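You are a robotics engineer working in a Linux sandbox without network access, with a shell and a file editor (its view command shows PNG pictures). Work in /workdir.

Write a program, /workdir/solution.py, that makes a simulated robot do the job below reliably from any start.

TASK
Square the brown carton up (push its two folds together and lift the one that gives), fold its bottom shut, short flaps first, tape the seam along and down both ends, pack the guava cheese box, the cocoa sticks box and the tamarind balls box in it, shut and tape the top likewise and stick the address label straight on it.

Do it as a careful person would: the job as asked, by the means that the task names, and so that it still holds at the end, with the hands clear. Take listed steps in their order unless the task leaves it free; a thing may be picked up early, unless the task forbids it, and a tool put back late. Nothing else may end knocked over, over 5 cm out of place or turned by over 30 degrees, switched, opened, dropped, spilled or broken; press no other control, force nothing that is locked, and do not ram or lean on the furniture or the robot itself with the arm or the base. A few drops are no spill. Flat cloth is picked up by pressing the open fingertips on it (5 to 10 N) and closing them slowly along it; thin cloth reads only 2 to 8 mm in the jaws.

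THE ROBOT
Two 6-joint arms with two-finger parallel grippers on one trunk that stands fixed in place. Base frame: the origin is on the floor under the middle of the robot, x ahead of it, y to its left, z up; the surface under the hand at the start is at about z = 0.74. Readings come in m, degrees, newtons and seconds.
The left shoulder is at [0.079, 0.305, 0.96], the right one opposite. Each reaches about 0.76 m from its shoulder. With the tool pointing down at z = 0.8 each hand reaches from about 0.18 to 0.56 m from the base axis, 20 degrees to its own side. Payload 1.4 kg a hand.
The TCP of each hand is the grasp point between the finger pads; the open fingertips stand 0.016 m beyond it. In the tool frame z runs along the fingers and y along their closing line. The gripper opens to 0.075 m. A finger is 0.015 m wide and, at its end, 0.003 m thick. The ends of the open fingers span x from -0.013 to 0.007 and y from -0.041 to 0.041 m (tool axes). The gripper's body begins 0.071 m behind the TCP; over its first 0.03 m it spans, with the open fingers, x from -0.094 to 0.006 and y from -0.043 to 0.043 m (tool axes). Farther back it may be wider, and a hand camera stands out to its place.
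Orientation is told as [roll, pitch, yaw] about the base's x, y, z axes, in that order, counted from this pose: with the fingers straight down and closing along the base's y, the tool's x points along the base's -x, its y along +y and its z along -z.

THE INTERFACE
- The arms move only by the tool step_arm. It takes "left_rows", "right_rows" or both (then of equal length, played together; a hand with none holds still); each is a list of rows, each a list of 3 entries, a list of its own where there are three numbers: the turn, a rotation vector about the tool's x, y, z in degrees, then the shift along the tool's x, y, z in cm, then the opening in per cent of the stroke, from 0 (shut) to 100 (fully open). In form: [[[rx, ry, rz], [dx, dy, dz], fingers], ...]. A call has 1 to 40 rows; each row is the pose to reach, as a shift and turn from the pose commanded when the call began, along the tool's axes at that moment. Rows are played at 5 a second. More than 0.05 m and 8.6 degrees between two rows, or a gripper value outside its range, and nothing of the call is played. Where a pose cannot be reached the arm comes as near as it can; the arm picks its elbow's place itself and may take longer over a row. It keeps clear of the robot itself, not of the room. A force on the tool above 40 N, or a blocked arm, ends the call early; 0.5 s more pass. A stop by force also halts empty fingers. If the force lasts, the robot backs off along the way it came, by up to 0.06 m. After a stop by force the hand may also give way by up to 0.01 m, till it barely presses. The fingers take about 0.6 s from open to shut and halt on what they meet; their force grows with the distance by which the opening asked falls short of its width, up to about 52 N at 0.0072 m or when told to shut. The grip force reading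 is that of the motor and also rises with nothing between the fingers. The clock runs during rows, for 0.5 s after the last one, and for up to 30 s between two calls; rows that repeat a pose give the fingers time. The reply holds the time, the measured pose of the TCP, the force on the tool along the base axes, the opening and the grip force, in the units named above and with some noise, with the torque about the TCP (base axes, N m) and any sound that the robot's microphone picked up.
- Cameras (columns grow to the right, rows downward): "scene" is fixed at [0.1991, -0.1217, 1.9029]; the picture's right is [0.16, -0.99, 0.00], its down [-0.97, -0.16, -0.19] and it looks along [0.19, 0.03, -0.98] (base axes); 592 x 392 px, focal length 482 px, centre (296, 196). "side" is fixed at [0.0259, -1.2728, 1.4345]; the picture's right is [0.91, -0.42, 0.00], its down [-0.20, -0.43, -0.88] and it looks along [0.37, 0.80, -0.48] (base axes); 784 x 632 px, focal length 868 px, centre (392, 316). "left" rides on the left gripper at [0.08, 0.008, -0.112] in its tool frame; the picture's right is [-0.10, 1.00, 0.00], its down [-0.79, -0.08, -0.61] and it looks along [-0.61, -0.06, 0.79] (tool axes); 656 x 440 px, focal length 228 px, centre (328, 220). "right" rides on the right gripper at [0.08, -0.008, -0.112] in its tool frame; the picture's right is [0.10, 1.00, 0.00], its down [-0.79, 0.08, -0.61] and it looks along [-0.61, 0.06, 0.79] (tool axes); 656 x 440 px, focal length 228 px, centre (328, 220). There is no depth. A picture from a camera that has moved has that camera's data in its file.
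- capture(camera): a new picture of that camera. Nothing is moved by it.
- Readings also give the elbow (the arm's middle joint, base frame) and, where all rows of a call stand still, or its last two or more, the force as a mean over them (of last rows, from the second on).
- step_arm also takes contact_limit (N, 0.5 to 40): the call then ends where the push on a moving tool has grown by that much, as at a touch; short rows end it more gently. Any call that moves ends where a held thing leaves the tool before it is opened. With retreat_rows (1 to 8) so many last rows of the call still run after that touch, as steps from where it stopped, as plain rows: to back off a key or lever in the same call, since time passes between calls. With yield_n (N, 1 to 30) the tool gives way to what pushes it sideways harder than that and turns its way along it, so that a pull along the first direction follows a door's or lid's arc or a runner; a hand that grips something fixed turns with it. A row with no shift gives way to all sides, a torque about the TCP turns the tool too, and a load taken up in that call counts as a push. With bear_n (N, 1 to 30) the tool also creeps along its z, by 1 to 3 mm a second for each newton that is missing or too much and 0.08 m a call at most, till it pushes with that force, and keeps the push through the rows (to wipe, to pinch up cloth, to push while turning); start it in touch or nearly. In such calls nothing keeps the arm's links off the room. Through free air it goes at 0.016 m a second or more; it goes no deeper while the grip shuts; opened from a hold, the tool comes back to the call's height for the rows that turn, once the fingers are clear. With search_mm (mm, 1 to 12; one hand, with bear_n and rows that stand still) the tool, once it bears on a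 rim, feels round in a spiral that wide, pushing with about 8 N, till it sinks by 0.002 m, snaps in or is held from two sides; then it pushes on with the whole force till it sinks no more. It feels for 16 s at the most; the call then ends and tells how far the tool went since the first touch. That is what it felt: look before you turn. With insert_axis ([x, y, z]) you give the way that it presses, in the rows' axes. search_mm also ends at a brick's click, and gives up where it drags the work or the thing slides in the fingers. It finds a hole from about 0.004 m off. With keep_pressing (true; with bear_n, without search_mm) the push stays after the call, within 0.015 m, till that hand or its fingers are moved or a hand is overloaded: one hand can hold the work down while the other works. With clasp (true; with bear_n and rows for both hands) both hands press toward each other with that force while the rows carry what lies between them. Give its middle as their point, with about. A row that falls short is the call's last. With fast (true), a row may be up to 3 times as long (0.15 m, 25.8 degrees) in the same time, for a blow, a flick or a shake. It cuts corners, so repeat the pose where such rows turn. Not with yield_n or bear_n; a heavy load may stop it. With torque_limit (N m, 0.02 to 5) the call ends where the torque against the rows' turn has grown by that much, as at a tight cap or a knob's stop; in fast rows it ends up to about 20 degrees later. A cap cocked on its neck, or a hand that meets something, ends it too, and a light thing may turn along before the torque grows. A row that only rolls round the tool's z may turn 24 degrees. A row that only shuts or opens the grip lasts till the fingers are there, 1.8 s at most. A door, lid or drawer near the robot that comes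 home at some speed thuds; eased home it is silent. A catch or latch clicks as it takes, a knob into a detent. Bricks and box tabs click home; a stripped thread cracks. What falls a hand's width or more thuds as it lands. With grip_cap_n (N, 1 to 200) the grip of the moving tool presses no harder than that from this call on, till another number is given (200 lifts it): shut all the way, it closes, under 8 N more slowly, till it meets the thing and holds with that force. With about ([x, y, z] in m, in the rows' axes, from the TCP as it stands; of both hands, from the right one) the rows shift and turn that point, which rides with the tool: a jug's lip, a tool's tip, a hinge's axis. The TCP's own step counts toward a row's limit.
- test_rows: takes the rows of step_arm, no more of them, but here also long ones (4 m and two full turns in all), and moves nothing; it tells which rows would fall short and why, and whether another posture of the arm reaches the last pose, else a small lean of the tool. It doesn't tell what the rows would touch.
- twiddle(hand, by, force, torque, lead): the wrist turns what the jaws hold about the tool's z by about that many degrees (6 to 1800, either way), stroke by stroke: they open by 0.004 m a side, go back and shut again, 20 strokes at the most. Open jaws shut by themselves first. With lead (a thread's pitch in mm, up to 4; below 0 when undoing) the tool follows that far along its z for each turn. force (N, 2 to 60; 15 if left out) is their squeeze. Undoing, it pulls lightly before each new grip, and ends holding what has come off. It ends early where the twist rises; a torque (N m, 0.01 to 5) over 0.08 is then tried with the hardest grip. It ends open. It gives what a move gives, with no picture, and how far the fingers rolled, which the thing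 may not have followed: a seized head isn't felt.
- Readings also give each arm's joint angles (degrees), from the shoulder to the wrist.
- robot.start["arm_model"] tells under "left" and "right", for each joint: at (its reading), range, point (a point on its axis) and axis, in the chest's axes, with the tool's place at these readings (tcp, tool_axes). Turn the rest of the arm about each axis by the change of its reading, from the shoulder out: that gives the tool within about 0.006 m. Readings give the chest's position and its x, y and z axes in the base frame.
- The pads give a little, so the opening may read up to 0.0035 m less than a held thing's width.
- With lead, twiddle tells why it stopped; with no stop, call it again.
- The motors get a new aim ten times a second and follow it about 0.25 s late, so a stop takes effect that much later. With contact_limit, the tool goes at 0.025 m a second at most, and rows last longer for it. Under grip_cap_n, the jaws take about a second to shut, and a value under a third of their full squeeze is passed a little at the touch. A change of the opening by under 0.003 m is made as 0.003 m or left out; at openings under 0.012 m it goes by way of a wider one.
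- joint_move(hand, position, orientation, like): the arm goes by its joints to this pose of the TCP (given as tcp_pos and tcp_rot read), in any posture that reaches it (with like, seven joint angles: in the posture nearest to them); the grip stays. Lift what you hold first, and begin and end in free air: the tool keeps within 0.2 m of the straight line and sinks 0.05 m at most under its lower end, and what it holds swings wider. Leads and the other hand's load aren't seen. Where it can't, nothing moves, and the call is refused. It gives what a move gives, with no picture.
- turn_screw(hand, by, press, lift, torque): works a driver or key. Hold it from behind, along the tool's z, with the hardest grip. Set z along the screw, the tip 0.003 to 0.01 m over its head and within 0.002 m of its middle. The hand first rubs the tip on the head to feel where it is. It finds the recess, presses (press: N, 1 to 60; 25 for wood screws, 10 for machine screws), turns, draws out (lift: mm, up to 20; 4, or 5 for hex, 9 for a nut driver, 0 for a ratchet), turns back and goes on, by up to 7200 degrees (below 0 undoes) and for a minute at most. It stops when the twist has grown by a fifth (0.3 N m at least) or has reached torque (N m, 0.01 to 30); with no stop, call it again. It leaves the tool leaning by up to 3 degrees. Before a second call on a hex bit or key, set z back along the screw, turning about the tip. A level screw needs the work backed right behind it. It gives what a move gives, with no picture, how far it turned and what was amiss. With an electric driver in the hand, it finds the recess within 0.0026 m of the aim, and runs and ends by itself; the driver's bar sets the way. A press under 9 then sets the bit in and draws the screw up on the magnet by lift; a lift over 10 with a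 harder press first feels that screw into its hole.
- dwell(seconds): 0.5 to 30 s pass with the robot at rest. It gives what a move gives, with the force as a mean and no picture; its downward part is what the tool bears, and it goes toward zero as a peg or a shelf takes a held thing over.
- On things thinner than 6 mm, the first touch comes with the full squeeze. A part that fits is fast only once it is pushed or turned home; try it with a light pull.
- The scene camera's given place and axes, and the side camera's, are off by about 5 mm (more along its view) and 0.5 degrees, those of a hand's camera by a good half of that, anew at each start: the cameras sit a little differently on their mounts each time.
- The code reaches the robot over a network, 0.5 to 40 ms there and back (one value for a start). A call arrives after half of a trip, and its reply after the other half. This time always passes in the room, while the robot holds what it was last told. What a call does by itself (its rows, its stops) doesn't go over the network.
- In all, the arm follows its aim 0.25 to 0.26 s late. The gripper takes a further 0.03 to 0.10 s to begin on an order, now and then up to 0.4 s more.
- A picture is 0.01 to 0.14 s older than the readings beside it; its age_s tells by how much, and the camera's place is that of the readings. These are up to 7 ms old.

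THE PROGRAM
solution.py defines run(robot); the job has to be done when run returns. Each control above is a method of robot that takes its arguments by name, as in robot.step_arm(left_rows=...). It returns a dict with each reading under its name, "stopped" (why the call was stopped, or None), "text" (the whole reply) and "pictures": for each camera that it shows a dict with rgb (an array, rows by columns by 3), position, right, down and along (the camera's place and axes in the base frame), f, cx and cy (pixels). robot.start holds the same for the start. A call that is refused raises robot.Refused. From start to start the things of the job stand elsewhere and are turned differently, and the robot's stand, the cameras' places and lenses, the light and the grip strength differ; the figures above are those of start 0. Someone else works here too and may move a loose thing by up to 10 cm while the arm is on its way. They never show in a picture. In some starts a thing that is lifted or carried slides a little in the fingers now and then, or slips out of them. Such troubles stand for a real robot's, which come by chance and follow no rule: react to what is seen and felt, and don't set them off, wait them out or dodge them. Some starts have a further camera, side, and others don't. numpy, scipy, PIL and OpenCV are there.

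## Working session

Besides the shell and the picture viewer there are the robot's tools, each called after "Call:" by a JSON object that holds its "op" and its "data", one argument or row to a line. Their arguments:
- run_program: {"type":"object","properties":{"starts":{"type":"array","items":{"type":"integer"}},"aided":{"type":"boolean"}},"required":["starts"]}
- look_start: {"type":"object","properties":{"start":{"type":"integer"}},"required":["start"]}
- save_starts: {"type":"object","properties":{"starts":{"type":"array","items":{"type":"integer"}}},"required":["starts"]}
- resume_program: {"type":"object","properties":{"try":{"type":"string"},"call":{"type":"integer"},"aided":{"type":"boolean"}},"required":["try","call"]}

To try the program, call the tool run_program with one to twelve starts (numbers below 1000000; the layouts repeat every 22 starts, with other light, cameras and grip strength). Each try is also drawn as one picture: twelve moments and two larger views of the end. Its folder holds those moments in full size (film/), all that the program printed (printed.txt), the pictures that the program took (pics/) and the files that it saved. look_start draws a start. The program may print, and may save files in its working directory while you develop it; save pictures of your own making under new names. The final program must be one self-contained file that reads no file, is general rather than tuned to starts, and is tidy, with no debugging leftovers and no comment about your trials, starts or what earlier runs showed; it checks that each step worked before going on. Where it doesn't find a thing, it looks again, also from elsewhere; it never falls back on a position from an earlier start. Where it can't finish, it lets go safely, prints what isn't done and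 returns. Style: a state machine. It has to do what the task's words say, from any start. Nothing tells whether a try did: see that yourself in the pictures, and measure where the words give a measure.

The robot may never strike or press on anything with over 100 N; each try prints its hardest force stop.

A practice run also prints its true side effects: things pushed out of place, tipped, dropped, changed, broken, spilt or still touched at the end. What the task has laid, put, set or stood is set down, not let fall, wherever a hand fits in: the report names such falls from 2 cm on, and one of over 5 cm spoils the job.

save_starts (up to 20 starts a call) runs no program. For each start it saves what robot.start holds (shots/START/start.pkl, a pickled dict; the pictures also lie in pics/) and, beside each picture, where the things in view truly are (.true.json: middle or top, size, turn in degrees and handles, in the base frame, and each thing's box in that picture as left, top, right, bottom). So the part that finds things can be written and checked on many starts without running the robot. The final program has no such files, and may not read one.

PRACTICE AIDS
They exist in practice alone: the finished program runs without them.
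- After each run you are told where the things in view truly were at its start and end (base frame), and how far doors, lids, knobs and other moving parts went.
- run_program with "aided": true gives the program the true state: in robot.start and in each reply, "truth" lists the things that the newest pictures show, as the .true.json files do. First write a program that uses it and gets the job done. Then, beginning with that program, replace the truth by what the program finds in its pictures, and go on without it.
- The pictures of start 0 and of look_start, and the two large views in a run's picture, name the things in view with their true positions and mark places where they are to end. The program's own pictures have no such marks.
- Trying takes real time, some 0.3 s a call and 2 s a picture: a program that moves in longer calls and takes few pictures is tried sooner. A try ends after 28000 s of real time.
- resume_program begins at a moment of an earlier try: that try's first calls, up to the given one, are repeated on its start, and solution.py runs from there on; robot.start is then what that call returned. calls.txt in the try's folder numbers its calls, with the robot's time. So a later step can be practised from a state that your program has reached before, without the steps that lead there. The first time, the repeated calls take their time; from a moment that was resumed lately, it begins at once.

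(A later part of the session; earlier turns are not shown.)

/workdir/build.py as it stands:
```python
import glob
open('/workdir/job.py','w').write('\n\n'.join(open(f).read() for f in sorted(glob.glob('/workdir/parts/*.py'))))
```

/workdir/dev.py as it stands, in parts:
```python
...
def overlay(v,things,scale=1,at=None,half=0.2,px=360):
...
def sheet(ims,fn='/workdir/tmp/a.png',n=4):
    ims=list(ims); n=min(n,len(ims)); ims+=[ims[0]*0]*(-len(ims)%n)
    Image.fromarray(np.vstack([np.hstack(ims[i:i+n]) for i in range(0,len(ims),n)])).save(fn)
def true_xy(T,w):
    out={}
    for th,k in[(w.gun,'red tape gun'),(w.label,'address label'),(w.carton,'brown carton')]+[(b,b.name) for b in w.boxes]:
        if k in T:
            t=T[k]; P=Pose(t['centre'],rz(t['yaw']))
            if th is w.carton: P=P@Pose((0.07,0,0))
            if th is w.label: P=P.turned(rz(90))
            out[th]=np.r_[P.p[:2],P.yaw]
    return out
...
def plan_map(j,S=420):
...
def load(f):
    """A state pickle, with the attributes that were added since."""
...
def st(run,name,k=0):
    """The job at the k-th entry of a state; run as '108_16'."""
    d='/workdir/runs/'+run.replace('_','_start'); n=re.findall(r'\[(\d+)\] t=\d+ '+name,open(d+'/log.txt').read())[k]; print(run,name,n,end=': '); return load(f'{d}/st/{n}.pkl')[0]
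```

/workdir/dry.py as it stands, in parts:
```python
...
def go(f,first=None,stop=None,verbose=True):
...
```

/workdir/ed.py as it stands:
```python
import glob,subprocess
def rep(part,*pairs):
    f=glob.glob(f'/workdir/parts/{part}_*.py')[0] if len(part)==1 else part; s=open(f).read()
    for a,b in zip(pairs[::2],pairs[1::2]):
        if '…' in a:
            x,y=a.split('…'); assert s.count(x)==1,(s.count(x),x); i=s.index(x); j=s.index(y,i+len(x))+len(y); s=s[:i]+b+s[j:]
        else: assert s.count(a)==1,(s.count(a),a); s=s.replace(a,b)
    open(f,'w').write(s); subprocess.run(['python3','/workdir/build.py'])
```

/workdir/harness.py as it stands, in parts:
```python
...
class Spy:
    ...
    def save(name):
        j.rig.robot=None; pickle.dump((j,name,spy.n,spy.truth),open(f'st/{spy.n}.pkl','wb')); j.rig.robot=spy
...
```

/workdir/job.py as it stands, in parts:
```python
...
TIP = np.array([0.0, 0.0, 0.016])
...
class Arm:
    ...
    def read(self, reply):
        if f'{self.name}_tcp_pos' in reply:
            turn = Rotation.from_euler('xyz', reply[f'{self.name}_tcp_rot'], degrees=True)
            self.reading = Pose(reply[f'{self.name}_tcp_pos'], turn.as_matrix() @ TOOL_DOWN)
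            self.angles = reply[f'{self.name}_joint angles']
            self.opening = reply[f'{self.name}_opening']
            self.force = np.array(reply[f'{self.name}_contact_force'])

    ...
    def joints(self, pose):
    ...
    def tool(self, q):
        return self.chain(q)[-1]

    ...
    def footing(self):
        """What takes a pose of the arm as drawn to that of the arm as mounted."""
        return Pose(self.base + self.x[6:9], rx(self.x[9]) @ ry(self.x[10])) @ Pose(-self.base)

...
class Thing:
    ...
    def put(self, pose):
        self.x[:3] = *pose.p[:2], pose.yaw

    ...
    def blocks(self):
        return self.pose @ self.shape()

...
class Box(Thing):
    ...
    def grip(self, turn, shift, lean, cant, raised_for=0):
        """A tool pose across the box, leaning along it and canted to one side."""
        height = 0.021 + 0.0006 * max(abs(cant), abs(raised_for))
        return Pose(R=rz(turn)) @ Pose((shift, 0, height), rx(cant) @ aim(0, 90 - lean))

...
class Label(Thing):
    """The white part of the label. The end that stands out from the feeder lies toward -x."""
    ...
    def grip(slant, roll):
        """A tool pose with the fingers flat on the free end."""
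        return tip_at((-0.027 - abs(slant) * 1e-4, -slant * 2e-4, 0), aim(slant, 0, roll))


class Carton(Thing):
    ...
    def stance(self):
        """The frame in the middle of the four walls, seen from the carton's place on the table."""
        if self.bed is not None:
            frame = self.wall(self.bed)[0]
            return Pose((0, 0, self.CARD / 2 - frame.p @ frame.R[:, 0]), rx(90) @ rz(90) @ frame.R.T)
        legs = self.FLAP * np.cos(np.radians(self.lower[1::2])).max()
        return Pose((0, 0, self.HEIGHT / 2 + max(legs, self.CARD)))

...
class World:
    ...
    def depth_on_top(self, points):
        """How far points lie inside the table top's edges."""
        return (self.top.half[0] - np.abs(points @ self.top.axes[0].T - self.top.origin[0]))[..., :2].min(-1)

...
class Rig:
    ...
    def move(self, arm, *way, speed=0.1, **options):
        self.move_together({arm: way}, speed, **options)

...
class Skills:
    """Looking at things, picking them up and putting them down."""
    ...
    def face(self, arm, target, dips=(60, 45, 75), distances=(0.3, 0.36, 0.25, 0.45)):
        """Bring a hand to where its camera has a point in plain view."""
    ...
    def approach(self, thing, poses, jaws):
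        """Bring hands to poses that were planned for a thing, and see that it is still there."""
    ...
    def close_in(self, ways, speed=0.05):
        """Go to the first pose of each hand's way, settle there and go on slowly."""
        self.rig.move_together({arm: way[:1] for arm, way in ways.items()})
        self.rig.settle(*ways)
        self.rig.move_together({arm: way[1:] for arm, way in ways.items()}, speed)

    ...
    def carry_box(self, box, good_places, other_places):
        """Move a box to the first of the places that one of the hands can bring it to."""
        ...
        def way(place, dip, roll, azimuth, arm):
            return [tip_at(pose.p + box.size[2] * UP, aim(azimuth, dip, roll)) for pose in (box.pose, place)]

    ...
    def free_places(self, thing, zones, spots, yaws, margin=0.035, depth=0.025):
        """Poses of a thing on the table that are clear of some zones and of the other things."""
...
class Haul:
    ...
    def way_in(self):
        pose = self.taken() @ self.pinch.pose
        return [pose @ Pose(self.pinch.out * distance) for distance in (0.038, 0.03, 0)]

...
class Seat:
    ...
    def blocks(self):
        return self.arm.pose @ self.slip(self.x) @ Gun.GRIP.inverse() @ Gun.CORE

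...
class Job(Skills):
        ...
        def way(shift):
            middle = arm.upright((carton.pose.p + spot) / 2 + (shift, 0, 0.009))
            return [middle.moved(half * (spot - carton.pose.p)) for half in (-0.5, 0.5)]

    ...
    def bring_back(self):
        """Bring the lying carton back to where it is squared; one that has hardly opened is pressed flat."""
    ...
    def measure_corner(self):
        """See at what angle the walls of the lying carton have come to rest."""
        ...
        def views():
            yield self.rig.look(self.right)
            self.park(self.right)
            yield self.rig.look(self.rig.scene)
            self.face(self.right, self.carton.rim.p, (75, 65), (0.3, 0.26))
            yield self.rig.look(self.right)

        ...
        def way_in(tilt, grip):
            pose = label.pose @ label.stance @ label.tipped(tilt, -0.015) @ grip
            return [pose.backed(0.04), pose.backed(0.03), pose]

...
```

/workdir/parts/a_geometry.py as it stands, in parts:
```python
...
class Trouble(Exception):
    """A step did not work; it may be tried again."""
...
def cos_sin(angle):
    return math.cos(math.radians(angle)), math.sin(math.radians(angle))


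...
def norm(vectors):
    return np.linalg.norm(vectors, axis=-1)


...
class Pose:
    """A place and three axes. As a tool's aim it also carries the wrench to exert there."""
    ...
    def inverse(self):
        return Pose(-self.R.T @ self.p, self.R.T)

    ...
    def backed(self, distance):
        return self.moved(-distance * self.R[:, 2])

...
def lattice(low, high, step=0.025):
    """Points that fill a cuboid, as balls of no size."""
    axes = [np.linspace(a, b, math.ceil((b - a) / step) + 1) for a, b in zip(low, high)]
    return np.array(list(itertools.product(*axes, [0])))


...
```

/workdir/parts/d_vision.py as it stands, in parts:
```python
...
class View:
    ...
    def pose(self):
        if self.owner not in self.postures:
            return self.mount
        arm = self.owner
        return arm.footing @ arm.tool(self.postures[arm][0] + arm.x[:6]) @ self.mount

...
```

View /workdir/tmp/a.png

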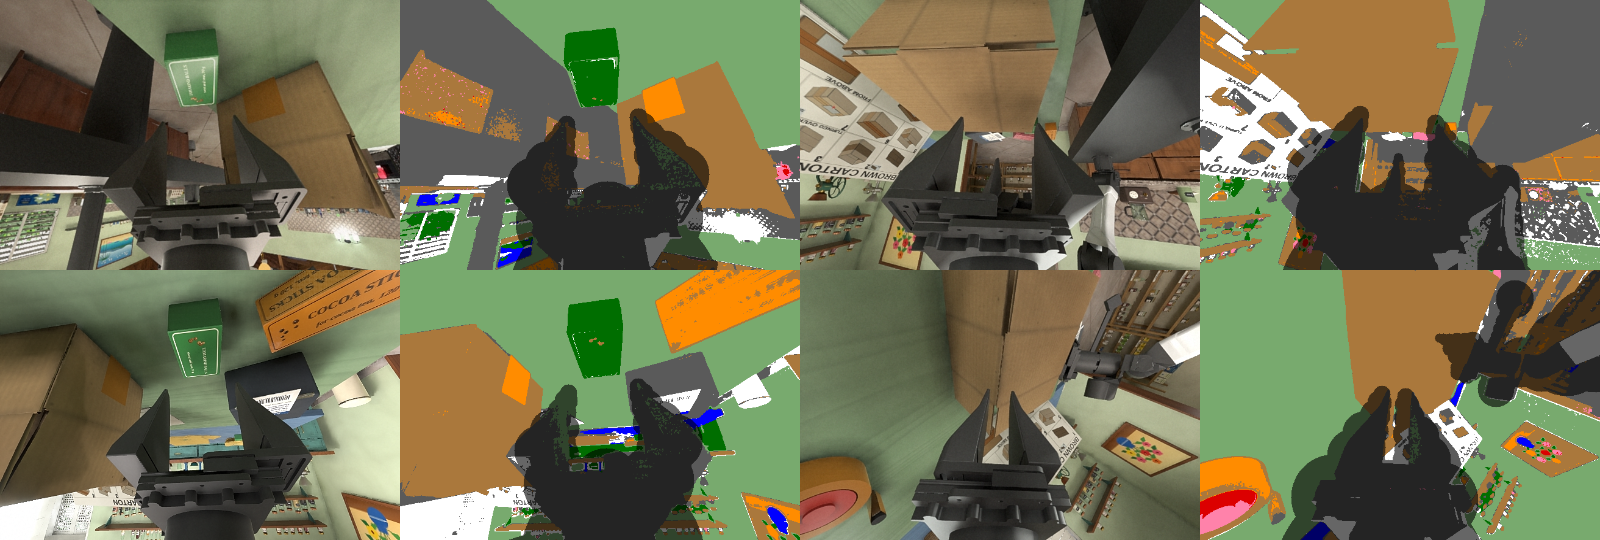

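```bash
cd /workdir && S=35 N=40 W=200 ./G 136 | grep -A30 -m1 "lay the label" | grep -v While | head -24; S=39 N=40 W=200 ./G 136 | grep -A30 -m1 "lay the label" | grep -v While| head; ls runs/136_start35/pics | tail -30 | tr '\n' ' '
```

```text
[794] t=1313 lay the label on
 [799] label .78 [.377 .212] 24.8 | 
 [803] label .93 [.375 .214] 24.8 | 
 [814] brown .87 [.432 -.11] -89.3 | [.424 -.11 .792] 91.0 w89.9 b _ 90 90 90 top 90 90 90 90
 TROUBLE: the label is not in the hand ['lay_label:2390']
 [819] peek trouble [.424 -.11 .792] 91.0 w89.9 b _ 90 90 90 top 90 90 90 90 l err [-2 -4 0] F [0 -0 2] r err [2 1 -1] F [-6 -3 -2]
[823] t=1362 lay the label on
 [826] label .77 [.378 .212] 24.9 | 
 [830] label .93 [.375 .214] 24.9 | 
 [841] brown .86 [.432 -.109] -89.3 | [.424 -.11 .792] 91.0 w89.9 b _ 90 _ 90 top 90 90 90 90
 TROUBLE: the label is not in the hand ['lay_label:2390']
 [846] peek trouble [.424 -.11 .792] 91.0 w89.9 b _ 90 _ 90 top 90 90 90 90 l err [0 1 1] F [0 -1 2] r err [1 -0 0] F [-3 -1 0]
[850] t=1404 lay the label on
 [853] label .78 [.378 .213] 24.6 | 
 [857] label .93 [.375 .214] 24.6 | 
 [868] brown .86 [.432 -.109] -89.6 | [.424 -.11 .792] 91.0 w89.9 b _ 90 _ 90 top 90 90 90 90
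 TROUBLE: the label is not in the hand ['lay_label:2390']
 [873] peek trouble [.424 -.11 .792] 91.0 w89.9 b _ 90 _ 90 top 90 90 90 90 l err [1 0 -2] F [-1 1 3] r err [2 1 0] F [-9 -4 -3]
[877] t=1446 lay the label on
 [880] label .78 [.378 .212] 24.7 | 
 [884] label .93 [.374 .214] 24.7 | 
 [895] brown .92 [.431 -.11] -89.4 | [.424 -.11 .792] 91.0 w89.9 b _ 90 _ 90 top 90 90 90 90
 TROUBLE: the label is not in the hand ['lay_label:2390']
 [900] peek trouble [.424 -.11 .792] 91.0 w89.9 b _ 90 _ 90 top 90 90 90 90 l err [-2 0 -2] F [2 -1 0] r err [2 -0 -1] F [-4 -1 -1]
[792] t=1232 lay the label on
 [797] label .75 [.444 .225] 14.6 | 
 [801] label .90 [.442 .224] 14.9 | 
 [812] brown .87 [.426 -.105] -88.5 | [.419 -.102 .792] 92.0 w89.7 b _ 90 90 90 top 90 90 90 90
 TROUBLE: the label is not in the hand ['lay_label:2390']
 [817] peek trouble [.419 -.102 .792] 92.0 w89.7 b _ 90 90 90 top 90 90 90 90 l err [-1 0 -0] F [-0 -0 3] r err [2 0 2] F [-8 -4 -3]
[821] t=1281 lay the label on
 [824] label .79 [.445 .224] 14.6 | 
 [829] brown .92 [.425 -.105] -87.8 | [.418 -.103 .792] 92.0 w89.7 b _ 90 _ 90 top 90 90 90 90
 [836] brown .90 [.425 -.159] -88.5 | [.418 -.155 .792] 92.0 w89.7 b _ 90 _ 90 top 90 90 90 90
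902_scene.json 902_scene.png 903_left.json 903_left.png 904_right.json 904_right.png 910_scene.json 910_scene.png 911_left.json 911_left.png 914_scene.json 914_scene.png 915_left.json 915_left.png 924_scene.json 924_scene.png 925_left.json 925_left.png 926_right.json 926_right.png 927_right.json 927_right.png 928_side.json 928_side.png 929_scene.json 929_scene.png 930_left.json 930_left.png 931_right.json 931_right.png 
```

```bash
cd /workdir && grep -h "held thing" runs/1[0-3]?_start*/log.txt | grep -v -E "TROUBLE|While" | sed -E 's/\[[0-9]+\]//; s/row [0-9]+//' | sort | uniq -c; grep -h "TROUBLE.*held thing" runs/1[0-3]?_start*/log.txt | sed -E 's/.*\[//; s/:[0-9]+//g' | sort | uniq -c; grep -h -B0 "held thing" runs/1[0-3]?_start*/log.txt | grep TROUBLE | sed -E 's/.*row ([0-9]+).*\[.([a-z_]+).*/\1 \2/' | tr '\n' ';'; sed -n '803,812p' runs/136_start35/calls.txt | cut -c1-400; cat > _t.py <<'EOF'
from dev import *
import dry
for run,c in (('136_35',803),('136_39',801)):
    j=st(run,'lay the label on'); w,t,views,T=pickle.load(open(f'runs/{run.replace("_","_start")}/im/{c:04d}.pkl','rb'))
    v=views[-1]; a=v.owner; P=a.footing@a.tool(v.postures[a][0]+a.x[:6]); L=(w.label.pose@w.label.stance).inverse()@P
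    print(w.label.x,T['address label'],L@TIP,L.R,a.joints(P).round(),a.x)
    globals().setdefault('ims',[]).append(overlay(v,[w.label,w.feeder]))
sheet(ims,n=2)
EOF
python3 _t.py
```

```text
      6     stopped in  (left hand): the held thing left the tool; the commanded pose is now the measured one
      8     stopped in  (right hand): the held thing left the tool; the commanded pose is now the measured one
      2 'make_room', 'keep_clear', 'set_aside', 'carry_box', 'move', 'stepwise', 'move_together', 'play']
      1 'make_room', 'keep_clear', 'set_aside', 'carry_box', 'put_down', 'travel', 'move', 'stepwise', 'move_together', 'play']
      5 'pack', 'move', 'stepwise', 'move_together', 'play']
      2 'pack', 'set_aside', 'carry_box', 'move', 'stepwise', 'move_together', 'play']
5 pack;5 pack;3 make_room;5 pack;5 pack;3 pack;3 pack;1 make_room;3 make_room;5 pack;803 1329.1 s capture
804 1330.2 s step_arm
805 1331.2 s step_arm
806 1333.1 s step_arm
807 1334.2 s step_arm
808 1337.3 s step_arm
809 1343.6 s step_arm
810 1345.8 s step_arm
811 1348.7 s step_arm
812 1348.7 s capture
136_35 lay the label on 794: [ 0.339  0.194 24.331] {'name': 'address label', 'centre': [0.329, 0.195, 0.815], 'size': [0.06, 0.09, 0.0], 'yaw': -65.0, 'tilt': 0, 'foot_top_z': [0.814, 0.816]} [-0.056 -0.011  0.034] [[-0.125  0.673  0.729]
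 [ 0.986 -0.     0.169]
 [ 0.114  0.74  -0.663]] [-60.  22. 123.  44.  48.  -3.] [ 0.304  0.974 -0.113 -2.818 -1.424  2.851  0.001  0.002  0.002  0.052 -0.85  -0.002  0.002  0.001 -0.122 -0.055  0.398]
136_39 lay the label on 792: [ 0.404  0.215 14.598] {'name': 'address label', 'centre': [0.396, 0.215, 0.815], 'size': [0.06, 0.09, 0.0], 'yaw': -75.0, 'tilt': 0, 'foot_top_z': [0.814, 0.816]} [-0.062 -0.012  0.024] [[-0.145  0.444  0.884]
 [ 0.987  0.006  0.159]
 [ 0.065  0.896 -0.439]] [-55.  22. 142.  -4.  62.  27.] [-0.19   0.086 -0.2   -4.857  0.17  -2.343 -0.01   0.001  0.001  0.014 -0.347  0.001  0.001 -0.004 -0.059 -0.095 -0.064]
```

View /workdir/tmp/a.png

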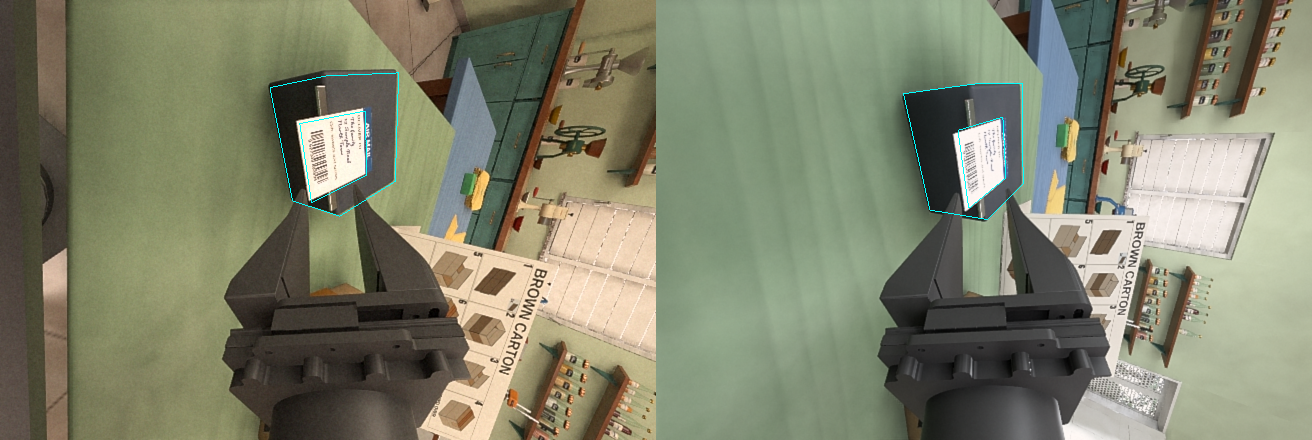

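```bash
cd /workdir && cat > _t.py <<'EOF'
from ed import rep
rep('b', """    def bearing(self, point):""", """    def lose_load(self):
        \"\"\"Note that the thing held is on the table, as near as is known under the hand.\"\"\"
        self.load.put(self.pose @ self.grip.inverse())
        self.load.on_table, self.load = True, None

    def bearing(self, point):""")
rep('f', """                arm.in_step &= not stop
            if stop""", """                arm.in_step &= not stop
            for arm in paths:
                if arm.load and (arm.opening < arm.load.thinnest or f'{arm.name} hand): the held thing left' in stop):
                    arm.lose_load()
                    raise Trouble(f'the {arm.name} hand has lost what it held')
            if stop""")
rep('g', """        if arm.load and arm.opening < arm.load.thinnest:
            arm.load.put(Pose(arm.pose.p, arm.load.pose.R))
            arm.load.on_table, arm.load = True, None
""", "",
"""        thing = arm.load
        thing.put(arm.goal @ arm.grip.inverse())
        arm.load, thing.on_table = None, True
        self.rig.grip(arm, thing.jaws)
""", """        jaws = arm.load.jaws
        arm.lose_load()
        self.rig.grip(arm, jaws)
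""")
rep('h', """        places = list(self.free_places(box, zones, spots, range(-90, 270, 30)))
""", """        places = sorted(self.free_places(box, zones, spots, range(-90, 270, 30)), key=lambda place: np.digitize(
            self.world.depth_on_top(place @ box.parts).min(), (0.045, 0.03, 0.02)))
""", """to one from which it can be packed.""", """to one well inside the table from which it can be packed.""",
"""            return [pose.backed(0.04), pose.backed(0.03), pose]

        def way_out""", """            return [pose.backed(0.04), pose.backed(0.03), pose.backed(label.FREE * (cos_sin(tilt)[0] - 1)), pose]

        def jaws(tilt):
            return 0.02 + 2 * label.FREE * cos_sin(tilt)[1]

        def way_out""",
"obstacles, label.jaws),", "obstacles, jaws(tilt)),",
"""        ready, *way = way_in(tilt, grip)
        self.approach(world.feeder, {arm: ready}, label.jaws)
        self.close_in({arm: way}, 0.03)
""", """        ready, *way, taken = way_in(tilt, grip)
        self.approach(world.feeder, {arm: ready}, jaws(tilt))
        self.close_in({arm: way}, 0.03)
        rig.move(arm, taken, speed=0.006, jaws=0.014)
""", "way_out(way[-1]), speed", "way_out(taken), speed",
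"self.face(arm, label.pose @ label.stance.p, distances", "self.face(arm, world.feeder.pose @ label.SEAT @ label.stance.p, distances")
rep('c', "    weight, jaws, thinnest = 0, 0.03, -math.inf", "    weight, thinnest = 0, -math.inf",
"    balls = lattice((-0.045, -0.03, -0.01)", "    SEAT, FREE = Pose((-0.043, 0, 0)), 0.03\n    balls = lattice((-0.045, -0.03, -0.01)")
rep('e', "@ Pose((-0.043, 0, 0)) for k", "@ Label.SEAT for k")
EOF
python3 _t.py; sed -i 's/lose_load/shed_load/' parts/*.py; python3 build.py; ./R 136_start35 794; (SKIP=1 W=200 ./D > tmp/dry.txt 2>&1 &)
```

```text
/workdir/runs/136_start35/st/794.pkl
```

Call:
{"op": "resume_program", "data": {
  "try": "136_start35",
  "call": 794,
  "aided": true
}}

```text
start 35: the program ran to its end; ended at 1415 s after 50 calls; force stops 0; side effects: none; picture: runs/138_start35/film.png
truly, at the start (base frame, m): brown carton middle [0.295, -0.157, 0.742], turned -86.0 degrees; guava cheese box middle [0.229, 0.1, 0.756], turned -96.0 degrees; brown carton inside top [0.25, -0.16, 0.813], turned -86.0 degrees; cocoa sticks box middle [0.52, 0.011, 0.758], turned 7.0 degrees; tamarind balls box middle [0.325, 0.048, 0.759], turned -153.0 degrees; address label middle [0.329, 0.195, 0.815], turned -65.0 degrees; label feeder middle [0.363, 0.211, 0.777], turned -65.0 degrees; brown carton left top flap middle [0.375, -0.116, 0.748], turned to 0.0 degrees (shut 90.0, open 0.0); brown carton front top flap middle [0.381, -0.151, 0.742], turned to 0.0 degrees (shut 90.0, open 0.0); brown carton left wall middle [0.292, -0.121, 0.748], turned to 2.0 degrees (shut 90.0, open 0.0); brown carton back top flap middle [0.391, -0.29, 0.751], turned to 0.0 degrees (shut 90.0, open 0.0); brown carton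 back wall middle [0.305, -0.296, 0.751], turned to 178.0 degrees (shut 90.0, open 0.0); brown carton left bottom flap middle [0.21, -0.127, 0.748], turned to 0.0 degrees (shut 90.0, open 0.0); brown carton front bottom flap middle [0.209, -0.163, 0.742], turned to 0.0 degrees (shut 90.0, open 0.0); brown carton right top flap middle [0.389, -0.325, 0.744], turned to -0.0 degrees (shut 90.0, open 0.0); brown carton right wall middle [0.307, -0.331, 0.744], turned to 2.0 degrees (shut 90.0, open 0.0)
truly, at the end (base frame, m): brown carton middle [0.352, -0.111, 0.792], turned 91.0 degrees; guava cheese box middle [0.412, -0.169, 0.763], turned 177.0 degrees; brown carton inside top [0.424, -0.11, 0.748], turned 91.0 degrees; cocoa sticks box middle [0.42, -0.108, 0.761], turned 1.0 degrees; tamarind balls box middle [0.402, -0.054, 0.766], turned -178.0 degrees; address label middle [0.387, -0.109, 0.845], turned -178.0 degrees; red tape gun middle [0.386, -0.54, 0.769], turned 13.0 degrees
truly, parts that move: brown carton left top flap turns from 90 (shut) to 0 (open) degrees: 0 at the start, 0 to 94.4 on the way, 90 at the end; brown carton front top flap turns from 90 (shut) to 0 (open) degrees: 0 at the start, -3.2 to 90.4 on the way, 90.3 at the end; brown carton left wall turns from 90 (shut) to 0 (open) degrees: 2 at the start, 2 to 135 on the way, 89.9 at the end; brown carton back top flap turns from 90 (shut) to 0 (open) degrees: 0 at the start, -3 to 90.3 on the way, 90.2 at the end; brown carton back wall turns from 90 (shut) to 0 (open) degrees: 178 at the start, 45 to 178 on the way, 90.1 at the end; brown carton left bottom flap turns from 90 (shut) to 0 (open) degrees: 0 at the start, 0 to 94.2 on the way, 89.7 at the end; brown carton front bottom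 flap turns from 90 (shut) to 0 (open) degrees: 0 at the start, 0 to 90.3 on the way, 90 at the end; brown carton right top flap turns from 90 (shut) to 0 (open) degrees: -0 at the start, -0 to 90.9 on the way, 90 at the end
```

```bash
cd /workdir; ./G; cat tmp/dry.txt; for s in 35 52 36 33; do S=$s N=999 W=150 ./G 136 | grep -A22 -m1 "square the carton" | sed '/stand it on/q' | grep -v shape | cut -c1-110; done
```

```text
== runs/138_start35
[794] t=1313 lay the label on
 [799] label .78 [.378 .212] 24.8 | 
 [803] label .93 [.375 .214] 24.9 | 
 [815] brown .89 [.432 -.11] -89.4 | [.424 -.11 .792] 91.0 w89.9 b _ 90 90 90 top 90 90 90 90
[825] t=1360 press the label down
 [831] brown .91 [.432 -.111] -88.9 | [.424 -.11 .792] 91.0 w89.9 b 90 90 _ 90 top 90 90 90 90
Done.
[844] t=1415 end, real 147 cpu 5
00 0.41,-0.13,-90 0.39,-0.24,-109 532s b b b slide_gun 11cm,0 b b slide_gun 11cm,0 ((0,18),-10,-90)   lay out the work: cpu 91 sim 0   (roll:1676, r ball11 x0.2) -6.9   (roll:1680, r ball11 x0.2) -6.9
01 0.43,-0.11,-90 0.40,-0.15,-105 490s b slide_gun 7cm,5 b b slide_gun 7cm,-5 ((0,18),30,90)   (fold_long_flaps:2231, l ball59 label) -4.1   (fold_long_flaps:2232, l ball59 label) -4.1
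02 0.43,-0.11,-90 0.43,-0.10,-93 474s b b b slide_gun 4cm,40 slide_gun 4cm,-40 ((0,18),0,-90)
03 0.43,-0.11,-90 0.43,-0.11,-93 194s b b slide_gun 9cm,30 b b b b b b b   TROUBLE pack the second box: endless []
04 0.43,-0.11,-90 0.41,-0.16,-105 472s b b b slide_gun 0cm,20 slide_gun 0cm,-20 ((0,18),10,90)   (fold_long_flaps:2231, l ball59 addre) -6.3   (fold_long_flaps:2232, l ball59 addre) -6.3
05 0.43,-0.11,-90 0.43,-0.15,-105 510s b b b b slide_gun 6cm,40 slide_gun 6cm,-40 ((0,18),0,-90)
06 0.43,-0.11,-90 0.42,-0.16,-101 508s b b b b slide_gun 4cm,40 slide_gun 4cm,-40 ((0,18),0,-90)
07 0.43,-0.11,-90 0.40,-0.20,-109 496s b b b b ((0.1,18),0,90) ((0,18),0,90)   (fold_long_flaps:2231, l ball59 label) -3.9   (fold_long_flaps:2232, l ball59 label) -3.9
08 0.43,-0.11,-90 0.43,-0.11,-93 163s slide_gun 17cm,20 b b b b b b b   TROUBLE pack the second box: endless []
09 0.43,-0.11,-90 0.43,-0.13,-97 500s b b slide_gun 17cm,15 b b slide_gun 17cm,-15 ((0,18),10,-90)
10 0.43,-0.11,-90 0.43,-0.13,-97 503s b slide_gun 15cm,10 b b b slide_gun 15cm,-10 ((0,18),0,-90)
11 0.39,-0.13,-90 0.39,-0.24,-109 519s b b b slide_gun 10cm,15 b b slide_gun 10cm,-15 ((0,18),-10,-90)   lay out the work: cpu 59 sim 0   (round_corner:1690, r ball12 x0.2) -2.8   (round_corner:1690, 
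12 0.43,-0.11,-90 0.43,-0.11,-93 526s b b b slide_gun 6cm,35 b b slide_gun 6cm,-35 ((0,18),10,90)
13 0.43,-0.11,-90 0.43,-0.13,-97 515s b b slide_gun 6cm,0 b b b slide_gun 6cm,0 ((0,42),10,90)
14 0.43,-0.18,-90 0.39,-0.26,-109 505s b b slide_gun 6cm,0 b slide_gun 6cm,0 ((0.14,18),-10,90) ((0,18),-10,90)
15 0.43,-0.11,-90 0.43,-0.19,-105 539s b b b b b b slide_gun 8cm,20 slide_gun 8cm,-20 ((0,18),-10,-90)
16 0.43,-0.11,-90 0.41,-0.16,-105 487s b b b b slide_gun 2cm,15 slide_gun 2cm,-15 ((0,18),10,90)   (fold_long_flaps:2231, l ball59 addre) -6.3   (fold_long_flaps:2232, l ball59 addre) -6.3
17 0.43,-0.11,-90 0.43,-0.11,-93 473s b b b slide_gun 2cm,15 slide_gun 2cm,-15 ((0,26),20,90)
18 0.40,-0.11,-90 0.38,-0.25,-109 487s b b b b slide_gun 4cm,20 slide_gun 4cm,-20 ((0,26),-10,-90)   lay out the work: cpu 170 sim 0   (round_corner:1690, r ball11 x0.2) -5.8   (roll:1673, r ball11 x0
19 0.43,-0.11,-90 0.41,-0.18,-105 488s b b b b slide_gun 2cm,30 slide_gun 2cm,-30 ((0,18),10,90)   (fold_long_flaps:2231, l ball59 addre) -6.3   (fold_long_flaps:2232, l ball59 addre) -6.3
20 0.43,-0.11,-90 0.42,-0.15,-105 503s b b b b slide_gun 0cm,25 slide_gun 0cm,-25 ((0,18),0,-90)   (fold_long_flaps:2231, l ball59 addre) -2.3
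21 0.43,-0.11,-90 0.43,-0.18,-101 561s b b slide_gun 6cm,0 b b b slide_gun 6cm,0 ((0.05,18),10,90) ((0,18),0,90)   (fold_long_flaps:2231, l ball59 addre) -6.3   (fold_long_flaps:2232, l ball59 addre) 
[147] t=236 square the carton up
 [155] brown .97 [.411 -.202] -97.8 | [.403 -.201 .746] -98.0 w2.0 b 0 0 -0 _ top 0 0 -0 _
 swing l lag [-0 2 3] r lag [3 -4 3]
 swing l lag [-0 3 3] r lag [2 -3 6]
 swing l lag [1 2 3] r lag [4 -0 1]
 swing l lag [0 2 3] r lag [9 0 -1]
 swing l lag [-1 -1 -1] r lag [6 -0 1]
 swing l lag [-1 -1 -1] r lag [11 3 -15]
 [179] brown .55 [.426 -.09] -100.6 | [.416 -.091 .814] -99.0 w91.8 b 0 0 -0 0 top 0 _ -0 0
 [179] brown .55 [.426 -.09] -100.6 | [.416 -.091 .814] -99.0 w91.8 b 0 0 -0 0 top 0 _ -0 0
 [183] brown .88 [.425 -.091] -100.0 | [.416 -.091 .814] -99.0 w91.8 b 0 0 -0 0 top 0 _ -0 0
 [193] brown .62 [.418 -.129] -99.7 | [.41 -.124 .813] -99.0 w86.8 b 0 0 -0 0 top 0 _ -0 0
 [200] brown .94 [.418 -.125] -99.6 | [.41 -.124 .813] -99.0 w86.8 b 0 0 -0 0 top 0 _ -0 0
 swing l lag [0 3 3] r lag [5 2 1]
 swing l lag [-5 -4 -1] r lag [2 2 4]
 swing l lag [-5 -4 -1] r lag [8 5 -15]
 [220] brown LOST .16 [.419 -.124] -99.6 | [.417 -.076 .814] -100.0 w92.4 b 0 0 -0 0 top 0 _ -0 0
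 [220] brown .79 [.426 -.076] -100.9 | [.417 -.076 .814] -100.0 w92.4 b 0 0 -0 0 top 0 _ -0 0
[167] t=265 square the carton up
 [175] brown .97 [.43 -.165] -95.7 | [.421 -.162 .746] -95.0 w2.0 b 0 0 0 0 top 0 0 -0 0
 swing l lag [-3 2 2] r lag [3 -1 2]
 swing l lag [-3 3 2] r lag [3 -0 5]
 swing l lag [-2 2 2] r lag [2 0 3]
 swing l lag [-2 1 2] r lag [6 0 -1]
 swing l lag [0 1 1] r lag [5 -1 0]
 swing l lag [0 1 1] r lag [7 3 -12]
 [199] brown .93 [.439 -.055] -96.7 | [.43 -.053 .814] -96.0 w91.8 b 0 0 0 0 top 0 _ -0 0
 [199] brown .93 [.439 -.055] -96.7 | [.43 -.053 .814] -96.0 w91.8 b 0 0 0 0 top 0 _ -0 0
 TROUBLE: the left hand does not reach the fold ['square:1917', 'bring_back:1932', 'stop_fold:1942']
 [203] peek trouble [.43 -.053 .814] -96.0 w91.8 b 0 0 0 0 top 0 0 -0 0 l err [-1 -1 -1] F [-1 -0 0] r err [-1
While trying to square the carton up: the left hand does not reach the fold.
[205] t=343 square the carton up
[206] t=343 stand it on its top
[167] t=265 square the carton up
 [175] brown .98 [.361 -.324] -112.1 | [.356 -.326 .746] -112.0 w2.0 b 0 0 -0 0 top 0 0 -0 0
 swing l lag [-1 1 2] r lag [2 -2 3]
 swing l lag [-2 2 2] r lag [1 0 5]
 swing l lag [-1 1 1] r lag [3 2 -0]
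 swing l lag [-1 0 1] r lag [4 2 -1]
 swing l lag [3 -2 -2] r lag [4 2 0]
 swing l lag [3 -2 -2] r lag [8 2 -14]
 [199] brown .78 [.401 -.219] -108.8 | [.395 -.221 .814] -109.0 w91.8 b 0 0 -0 0 top 0 _ -0 0
 [199] brown .78 [.401 -.219] -108.8 | [.395 -.221 .814] -109.0 w91.8 b 0 0 -0 0 top 0 _ -0 0
 TROUBLE: the left hand does not reach the fold ['square:1917', 'bring_back:1932', 'stop_fold:1942']
 [203] peek trouble [.395 -.221 .814] -109.0 w91.8 b 0 0 -0 0 top 0 0 -0 0 l err [-0 -1 1] F [-3 4 -1] r err [
While trying to square the carton up: the left hand does not reach the fold.
[205] t=346 square the carton up
[206] t=346 stand it on its top
[209] t=308 square the carton up
 [217] brown .97 [.359 -.32] -108.4 | [.358 -.315 .746] -108.0 w2.0 b 0 0 -0 0 top 0 0 -0 0
 swing l lag [-0 1 1] r lag [3 -2 1]
 swing l lag [-1 2 2] r lag [3 1 2]
 swing l lag [-2 1 1] r lag [3 1 -0]
 swing l lag [-2 0 1] r lag [3 1 -0]
 swing l lag [-1 -1 -2] r lag [2 -0 0]
 swing l lag [-1 -1 -2] r lag [6 0 -10]
 [241] brown .80 [.39 -.213] -106.3 | [.389 -.209 .814] -106.0 w91.8 b 0 0 -0 0 top 0 _ -0 0
 [241] brown .80 [.39 -.213] -106.3 | [.389 -.209 .814] -106.0 w91.8 b 0 0 -0 0 top 0 _ -0 0
 [245] brown .82 [.39 -.213] -106.1 | [.389 -.209 .814] -106.0 w91.8 b 0 0 -0 0 top 0 _ -0 0
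 [255] brown .65 [.38 -.247] -105.8 | [.381 -.239 .813] -105.0 w87.5 b 0 0 -0 0 top 0 _ -0 0
[255] t=398 stand it on its top
```

```bash
cd /workdir && cat > _t.py <<'EOF'
from dev import *
for f in sorted(glob.glob('runs/1[0-3]?_start*/log.txt')):
    s=open(f).read()
    if 'square the carton' not in s: continue
    s=s[s.index('square the carton'):]
    m=re.findall(r'mid \[ *([-.\d]+) +([-.\d]+) +([-.\d]+) *\] yaw (\S+) wall (\S+)',s)[:2]
    if len(m)==2 and float(m[1][2])>0.8:
        a,b=[np.array(k[:2],float) for k in m]; l=re.findall(r'r lag (\[.*\])',s)[3:6]
        print(f[5:-8].replace('start',''),round(1e3*norm(a-b)-72),m[1][4],*[re.sub(r'[ .]+',' ',k) for k in l],end='; ')
EOF
python3 _t.py; cat > _t.py <<'EOF'
from dev import *
import dry
os.environ['SKIP']='1'
cb=Skills.carry_box
def c(s,box,good,other):
    good=list(good); x=box.x.copy(); cb(s,box,good,other); print(box.name[:5],len(good),len(other),x,box.x,round(1e3*s.world.depth_on_top(box.blocks()).min()))
Skills.carry_box=c
j=dry.go(f'syn/{sys.argv[1]}.pkl','lay out the work','fold the top shut',False); sheet([plan_map(j)],f'tmp/m{sys.argv[1]}.png')
EOF
python3 _t.py 03 & python3 _t.py 08 > tmp/o8; wait; cat tmp/o8
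```

```text
104_10 -17 84.7; 104_12 -13 84.2; 104_13 -17 84.5; 104_6 -14 84.3; 104_9 -24 84.8; 108_15 -8 91.8; 108_17 -6 91.8; 108_20 -6 91.9; 108_21 -7 91.8; 119_22 -5 91.8; 119_23 -5 91.8; 119_25 -7 91.8; 119_26 -6 91.8; 119_27 -5 91.8; 119_31 -4 91.8; 136_32 41 91.8 [ 5 0 -0 ] [ 5 -0 1 ] [ 3 3 -7 ]; 136_33 38 91.8 [ 3 1 -0 ] [ 2 -0 0 ] [ 6 0 -10 ]; 136_34 38 91.8 [ 5 -1 -0 ] [ 4 -2 0 ] [ 7 2 -15 ]; 136_35 39 91.8 [ 9 0 -1 ] [ 6 -0 1 ] [ 11 3 -15 ]; 136_36 40 91.8 [ 4 2 -1 ] [4 2 0 ] [ 8 2 -14 ]; 136_38 36 91.8 [ 3 2 -1 ] [ 2 2 -1 ] [ 6 3 -14 ]; 136_39 39 91.8 [ 4 -0 -1 ] [ 3 -1 0 ] [ 6 -1 -12 ]; 136_40 39 91.8 [4 2 0 ] [3 2 1 ] [ 9 2 -13 ]; 136_43 35 91.8 [ 4 1 -1 ] [ 4 2 -1 ] [ 5 3 -15 ]; 136_52 37 91.8 [ 6 0 -1 ] [ 5 -1 0 ] [ 7 3 -12 ]; tamar 0 344 [  0.498   0.073 -19.   ] [ 0.41  0.12 -0.  ] 52
cocoa 0 100 [ 0.666  0.059 -1.   ] [  0.39   0.24 -90.  ] 48
tamar 300 1428 [ 0.41  0.12 -0.  ] [ 0.41  0.08 30.  ] 45
cocoa 300 1386 [  0.39   0.24 -90.  ] [  0.39   0.1  -90.  ] 48
cocoa 300 1386 [  0.39   0.1  -90.  ] [  0.39   0.1  -90.  ] 48
cocoa 300 1386 [  0.39   0.1  -90.  ] [  0.39   0.1  -90.  ] 48
cocoa 300 1386 [  0.39   0.1  -90.  ] [  0.39   0.1  -90.  ] 48
cocoa 300 1386 [  0.39   0.1  -90.  ] [  0.39   0.1  -90.  ] 48
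cocoa 300 1386 [  0.39   0.1  -90.  ] [  0.39   0.1  -90.  ] 48
03 0.43,-0.11,-90 0.43,-0.11,-93 194s b b slide_gun 9cm,30 b b b b b b b   TROUBLE pack the second box: endless []
tamar 300 1406 [ 0.46   0.125 89.   ] [   0.41    0.08 -150.  ] 45
guava 300 1412 [   0.415    0.228 -167.   ] [ 0.39  0.1  90.  ] 46
guava 300 1412 [ 0.39  0.1  90.  ] [ 0.39  0.1  90.  ] 46
guava 300 1412 [ 0.39  0.1  90.  ] [ 0.39  0.1  90.  ] 46
guava 300 1412 [ 0.39  0.1  90.  ] [ 0.39  0.1  90.  ] 46
guava 300 1412 [ 0.39  0.1  90.  ] [ 0.39  0.1  90.  ] 46
guava 300 1412 [ 0.39  0.1  90.  ] [ 0.39  0.1  90.  ] 46
08 0.43,-0.11,-90 0.43,-0.11,-93 163s slide_gun 17cm,20 b b b b b b b   TROUBLE pack the second box: endless []
```

```bash
cd /workdir && cp _t.py tmp/boxes.py && cat > _t.py <<'EOF'
from ed import rep
rep('h', """        places = sorted(self.free_places(box, zones, spots, range(-90, 270, 30)), key=lambda place: np.digitize(
            self.world.depth_on_top(place @ box.parts).min(), (0.045, 0.03, 0.02)))
""", """        places = list(self.free_places(box, zones, spots, range(-90, 270, 30)))
""", """        self.carry_box(box, itertools.islice(handy, 300), places)
""", """
        def risk(place):
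            return np.digitize(self.world.depth_on_top(place @ box.parts).min(), (0.04, 0.03, 0.02))

        self.carry_box(box, sorted(itertools.islice(handy, 300), key=risk), sorted(places, key=risk))
""",
"""            if carton.handled:
                self.measure_corner()
                self.bring_back()
            if carton.corner > 87:
                return
""", """            if carton.handled:
                self.measure_corner()
                if carton.corner < SQUARE:
                    self.bring_back()
            if carton.corner >= SQUARE:
                return
""", "NEARLY_FLAT = 10", "NEARLY_FLAT, SQUARE = 10, 87", "bend=145", "bend=137",
"115, 140), (15, 15, 12, 8, 6, 3.5, 0.5, 0), (0, 1, 2, 3, 5, 10, 9, 6))", "115, 137), (15, 15, 12, 8, 6, 3.5, 0.5, 0), (0, 1, 2, 3, 5, 10, 9, 9))")
EOF
python3 _t.py; cp tmp/boxes.py _t.py; python3 _t.py 03 & python3 _t.py 08 > tmp/o8; wait; cat tmp/o8; python3 -c "
from PIL import Image; import numpy as np
Image.fromarray(np.hstack([np.array(Image.open(f'tmp/m{k}.png')) for k in ('03','08')])).save('tmp/a.png')"; echo '{"fails":4}' > cfg.json
```

```text
tamar 0 344 [  0.498   0.073 -19.   ] [  0.39   0.14 -90.  ] 45
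cocoa 0 96 [ 0.666  0.059 -1.   ] [ 0.51  0.14 30.  ] 131
tamar 300 1268 [  0.39   0.14 -90.  ] [0.39 0.08 0.  ] 32
cocoa 300 1386 [ 0.51  0.14 30.  ] [ 0.43 -0.3  -0.  ] 55
guava 300 2488 [  0.475   0.258 -82.   ] [ 0.41  0.08 -0.  ] 42
03 0.43,-0.11,-90 0.43,-0.11,-93 209s b b slide_gun 9cm,30 b b b
tamar 300 1406 [ 0.46   0.125 89.   ] [   0.41    0.08 -150.  ] 45
guava 300 1412 [   0.415    0.228 -167.   ] [  0.41   0.08 180.  ] 42
cocoa 300 2080 [  0.42    0.352 148.   ] [   0.41    0.08 -150.  ] 31
08 0.43,-0.11,-90 0.43,-0.11,-93 179s slide_gun 17cm,20 b b b
```

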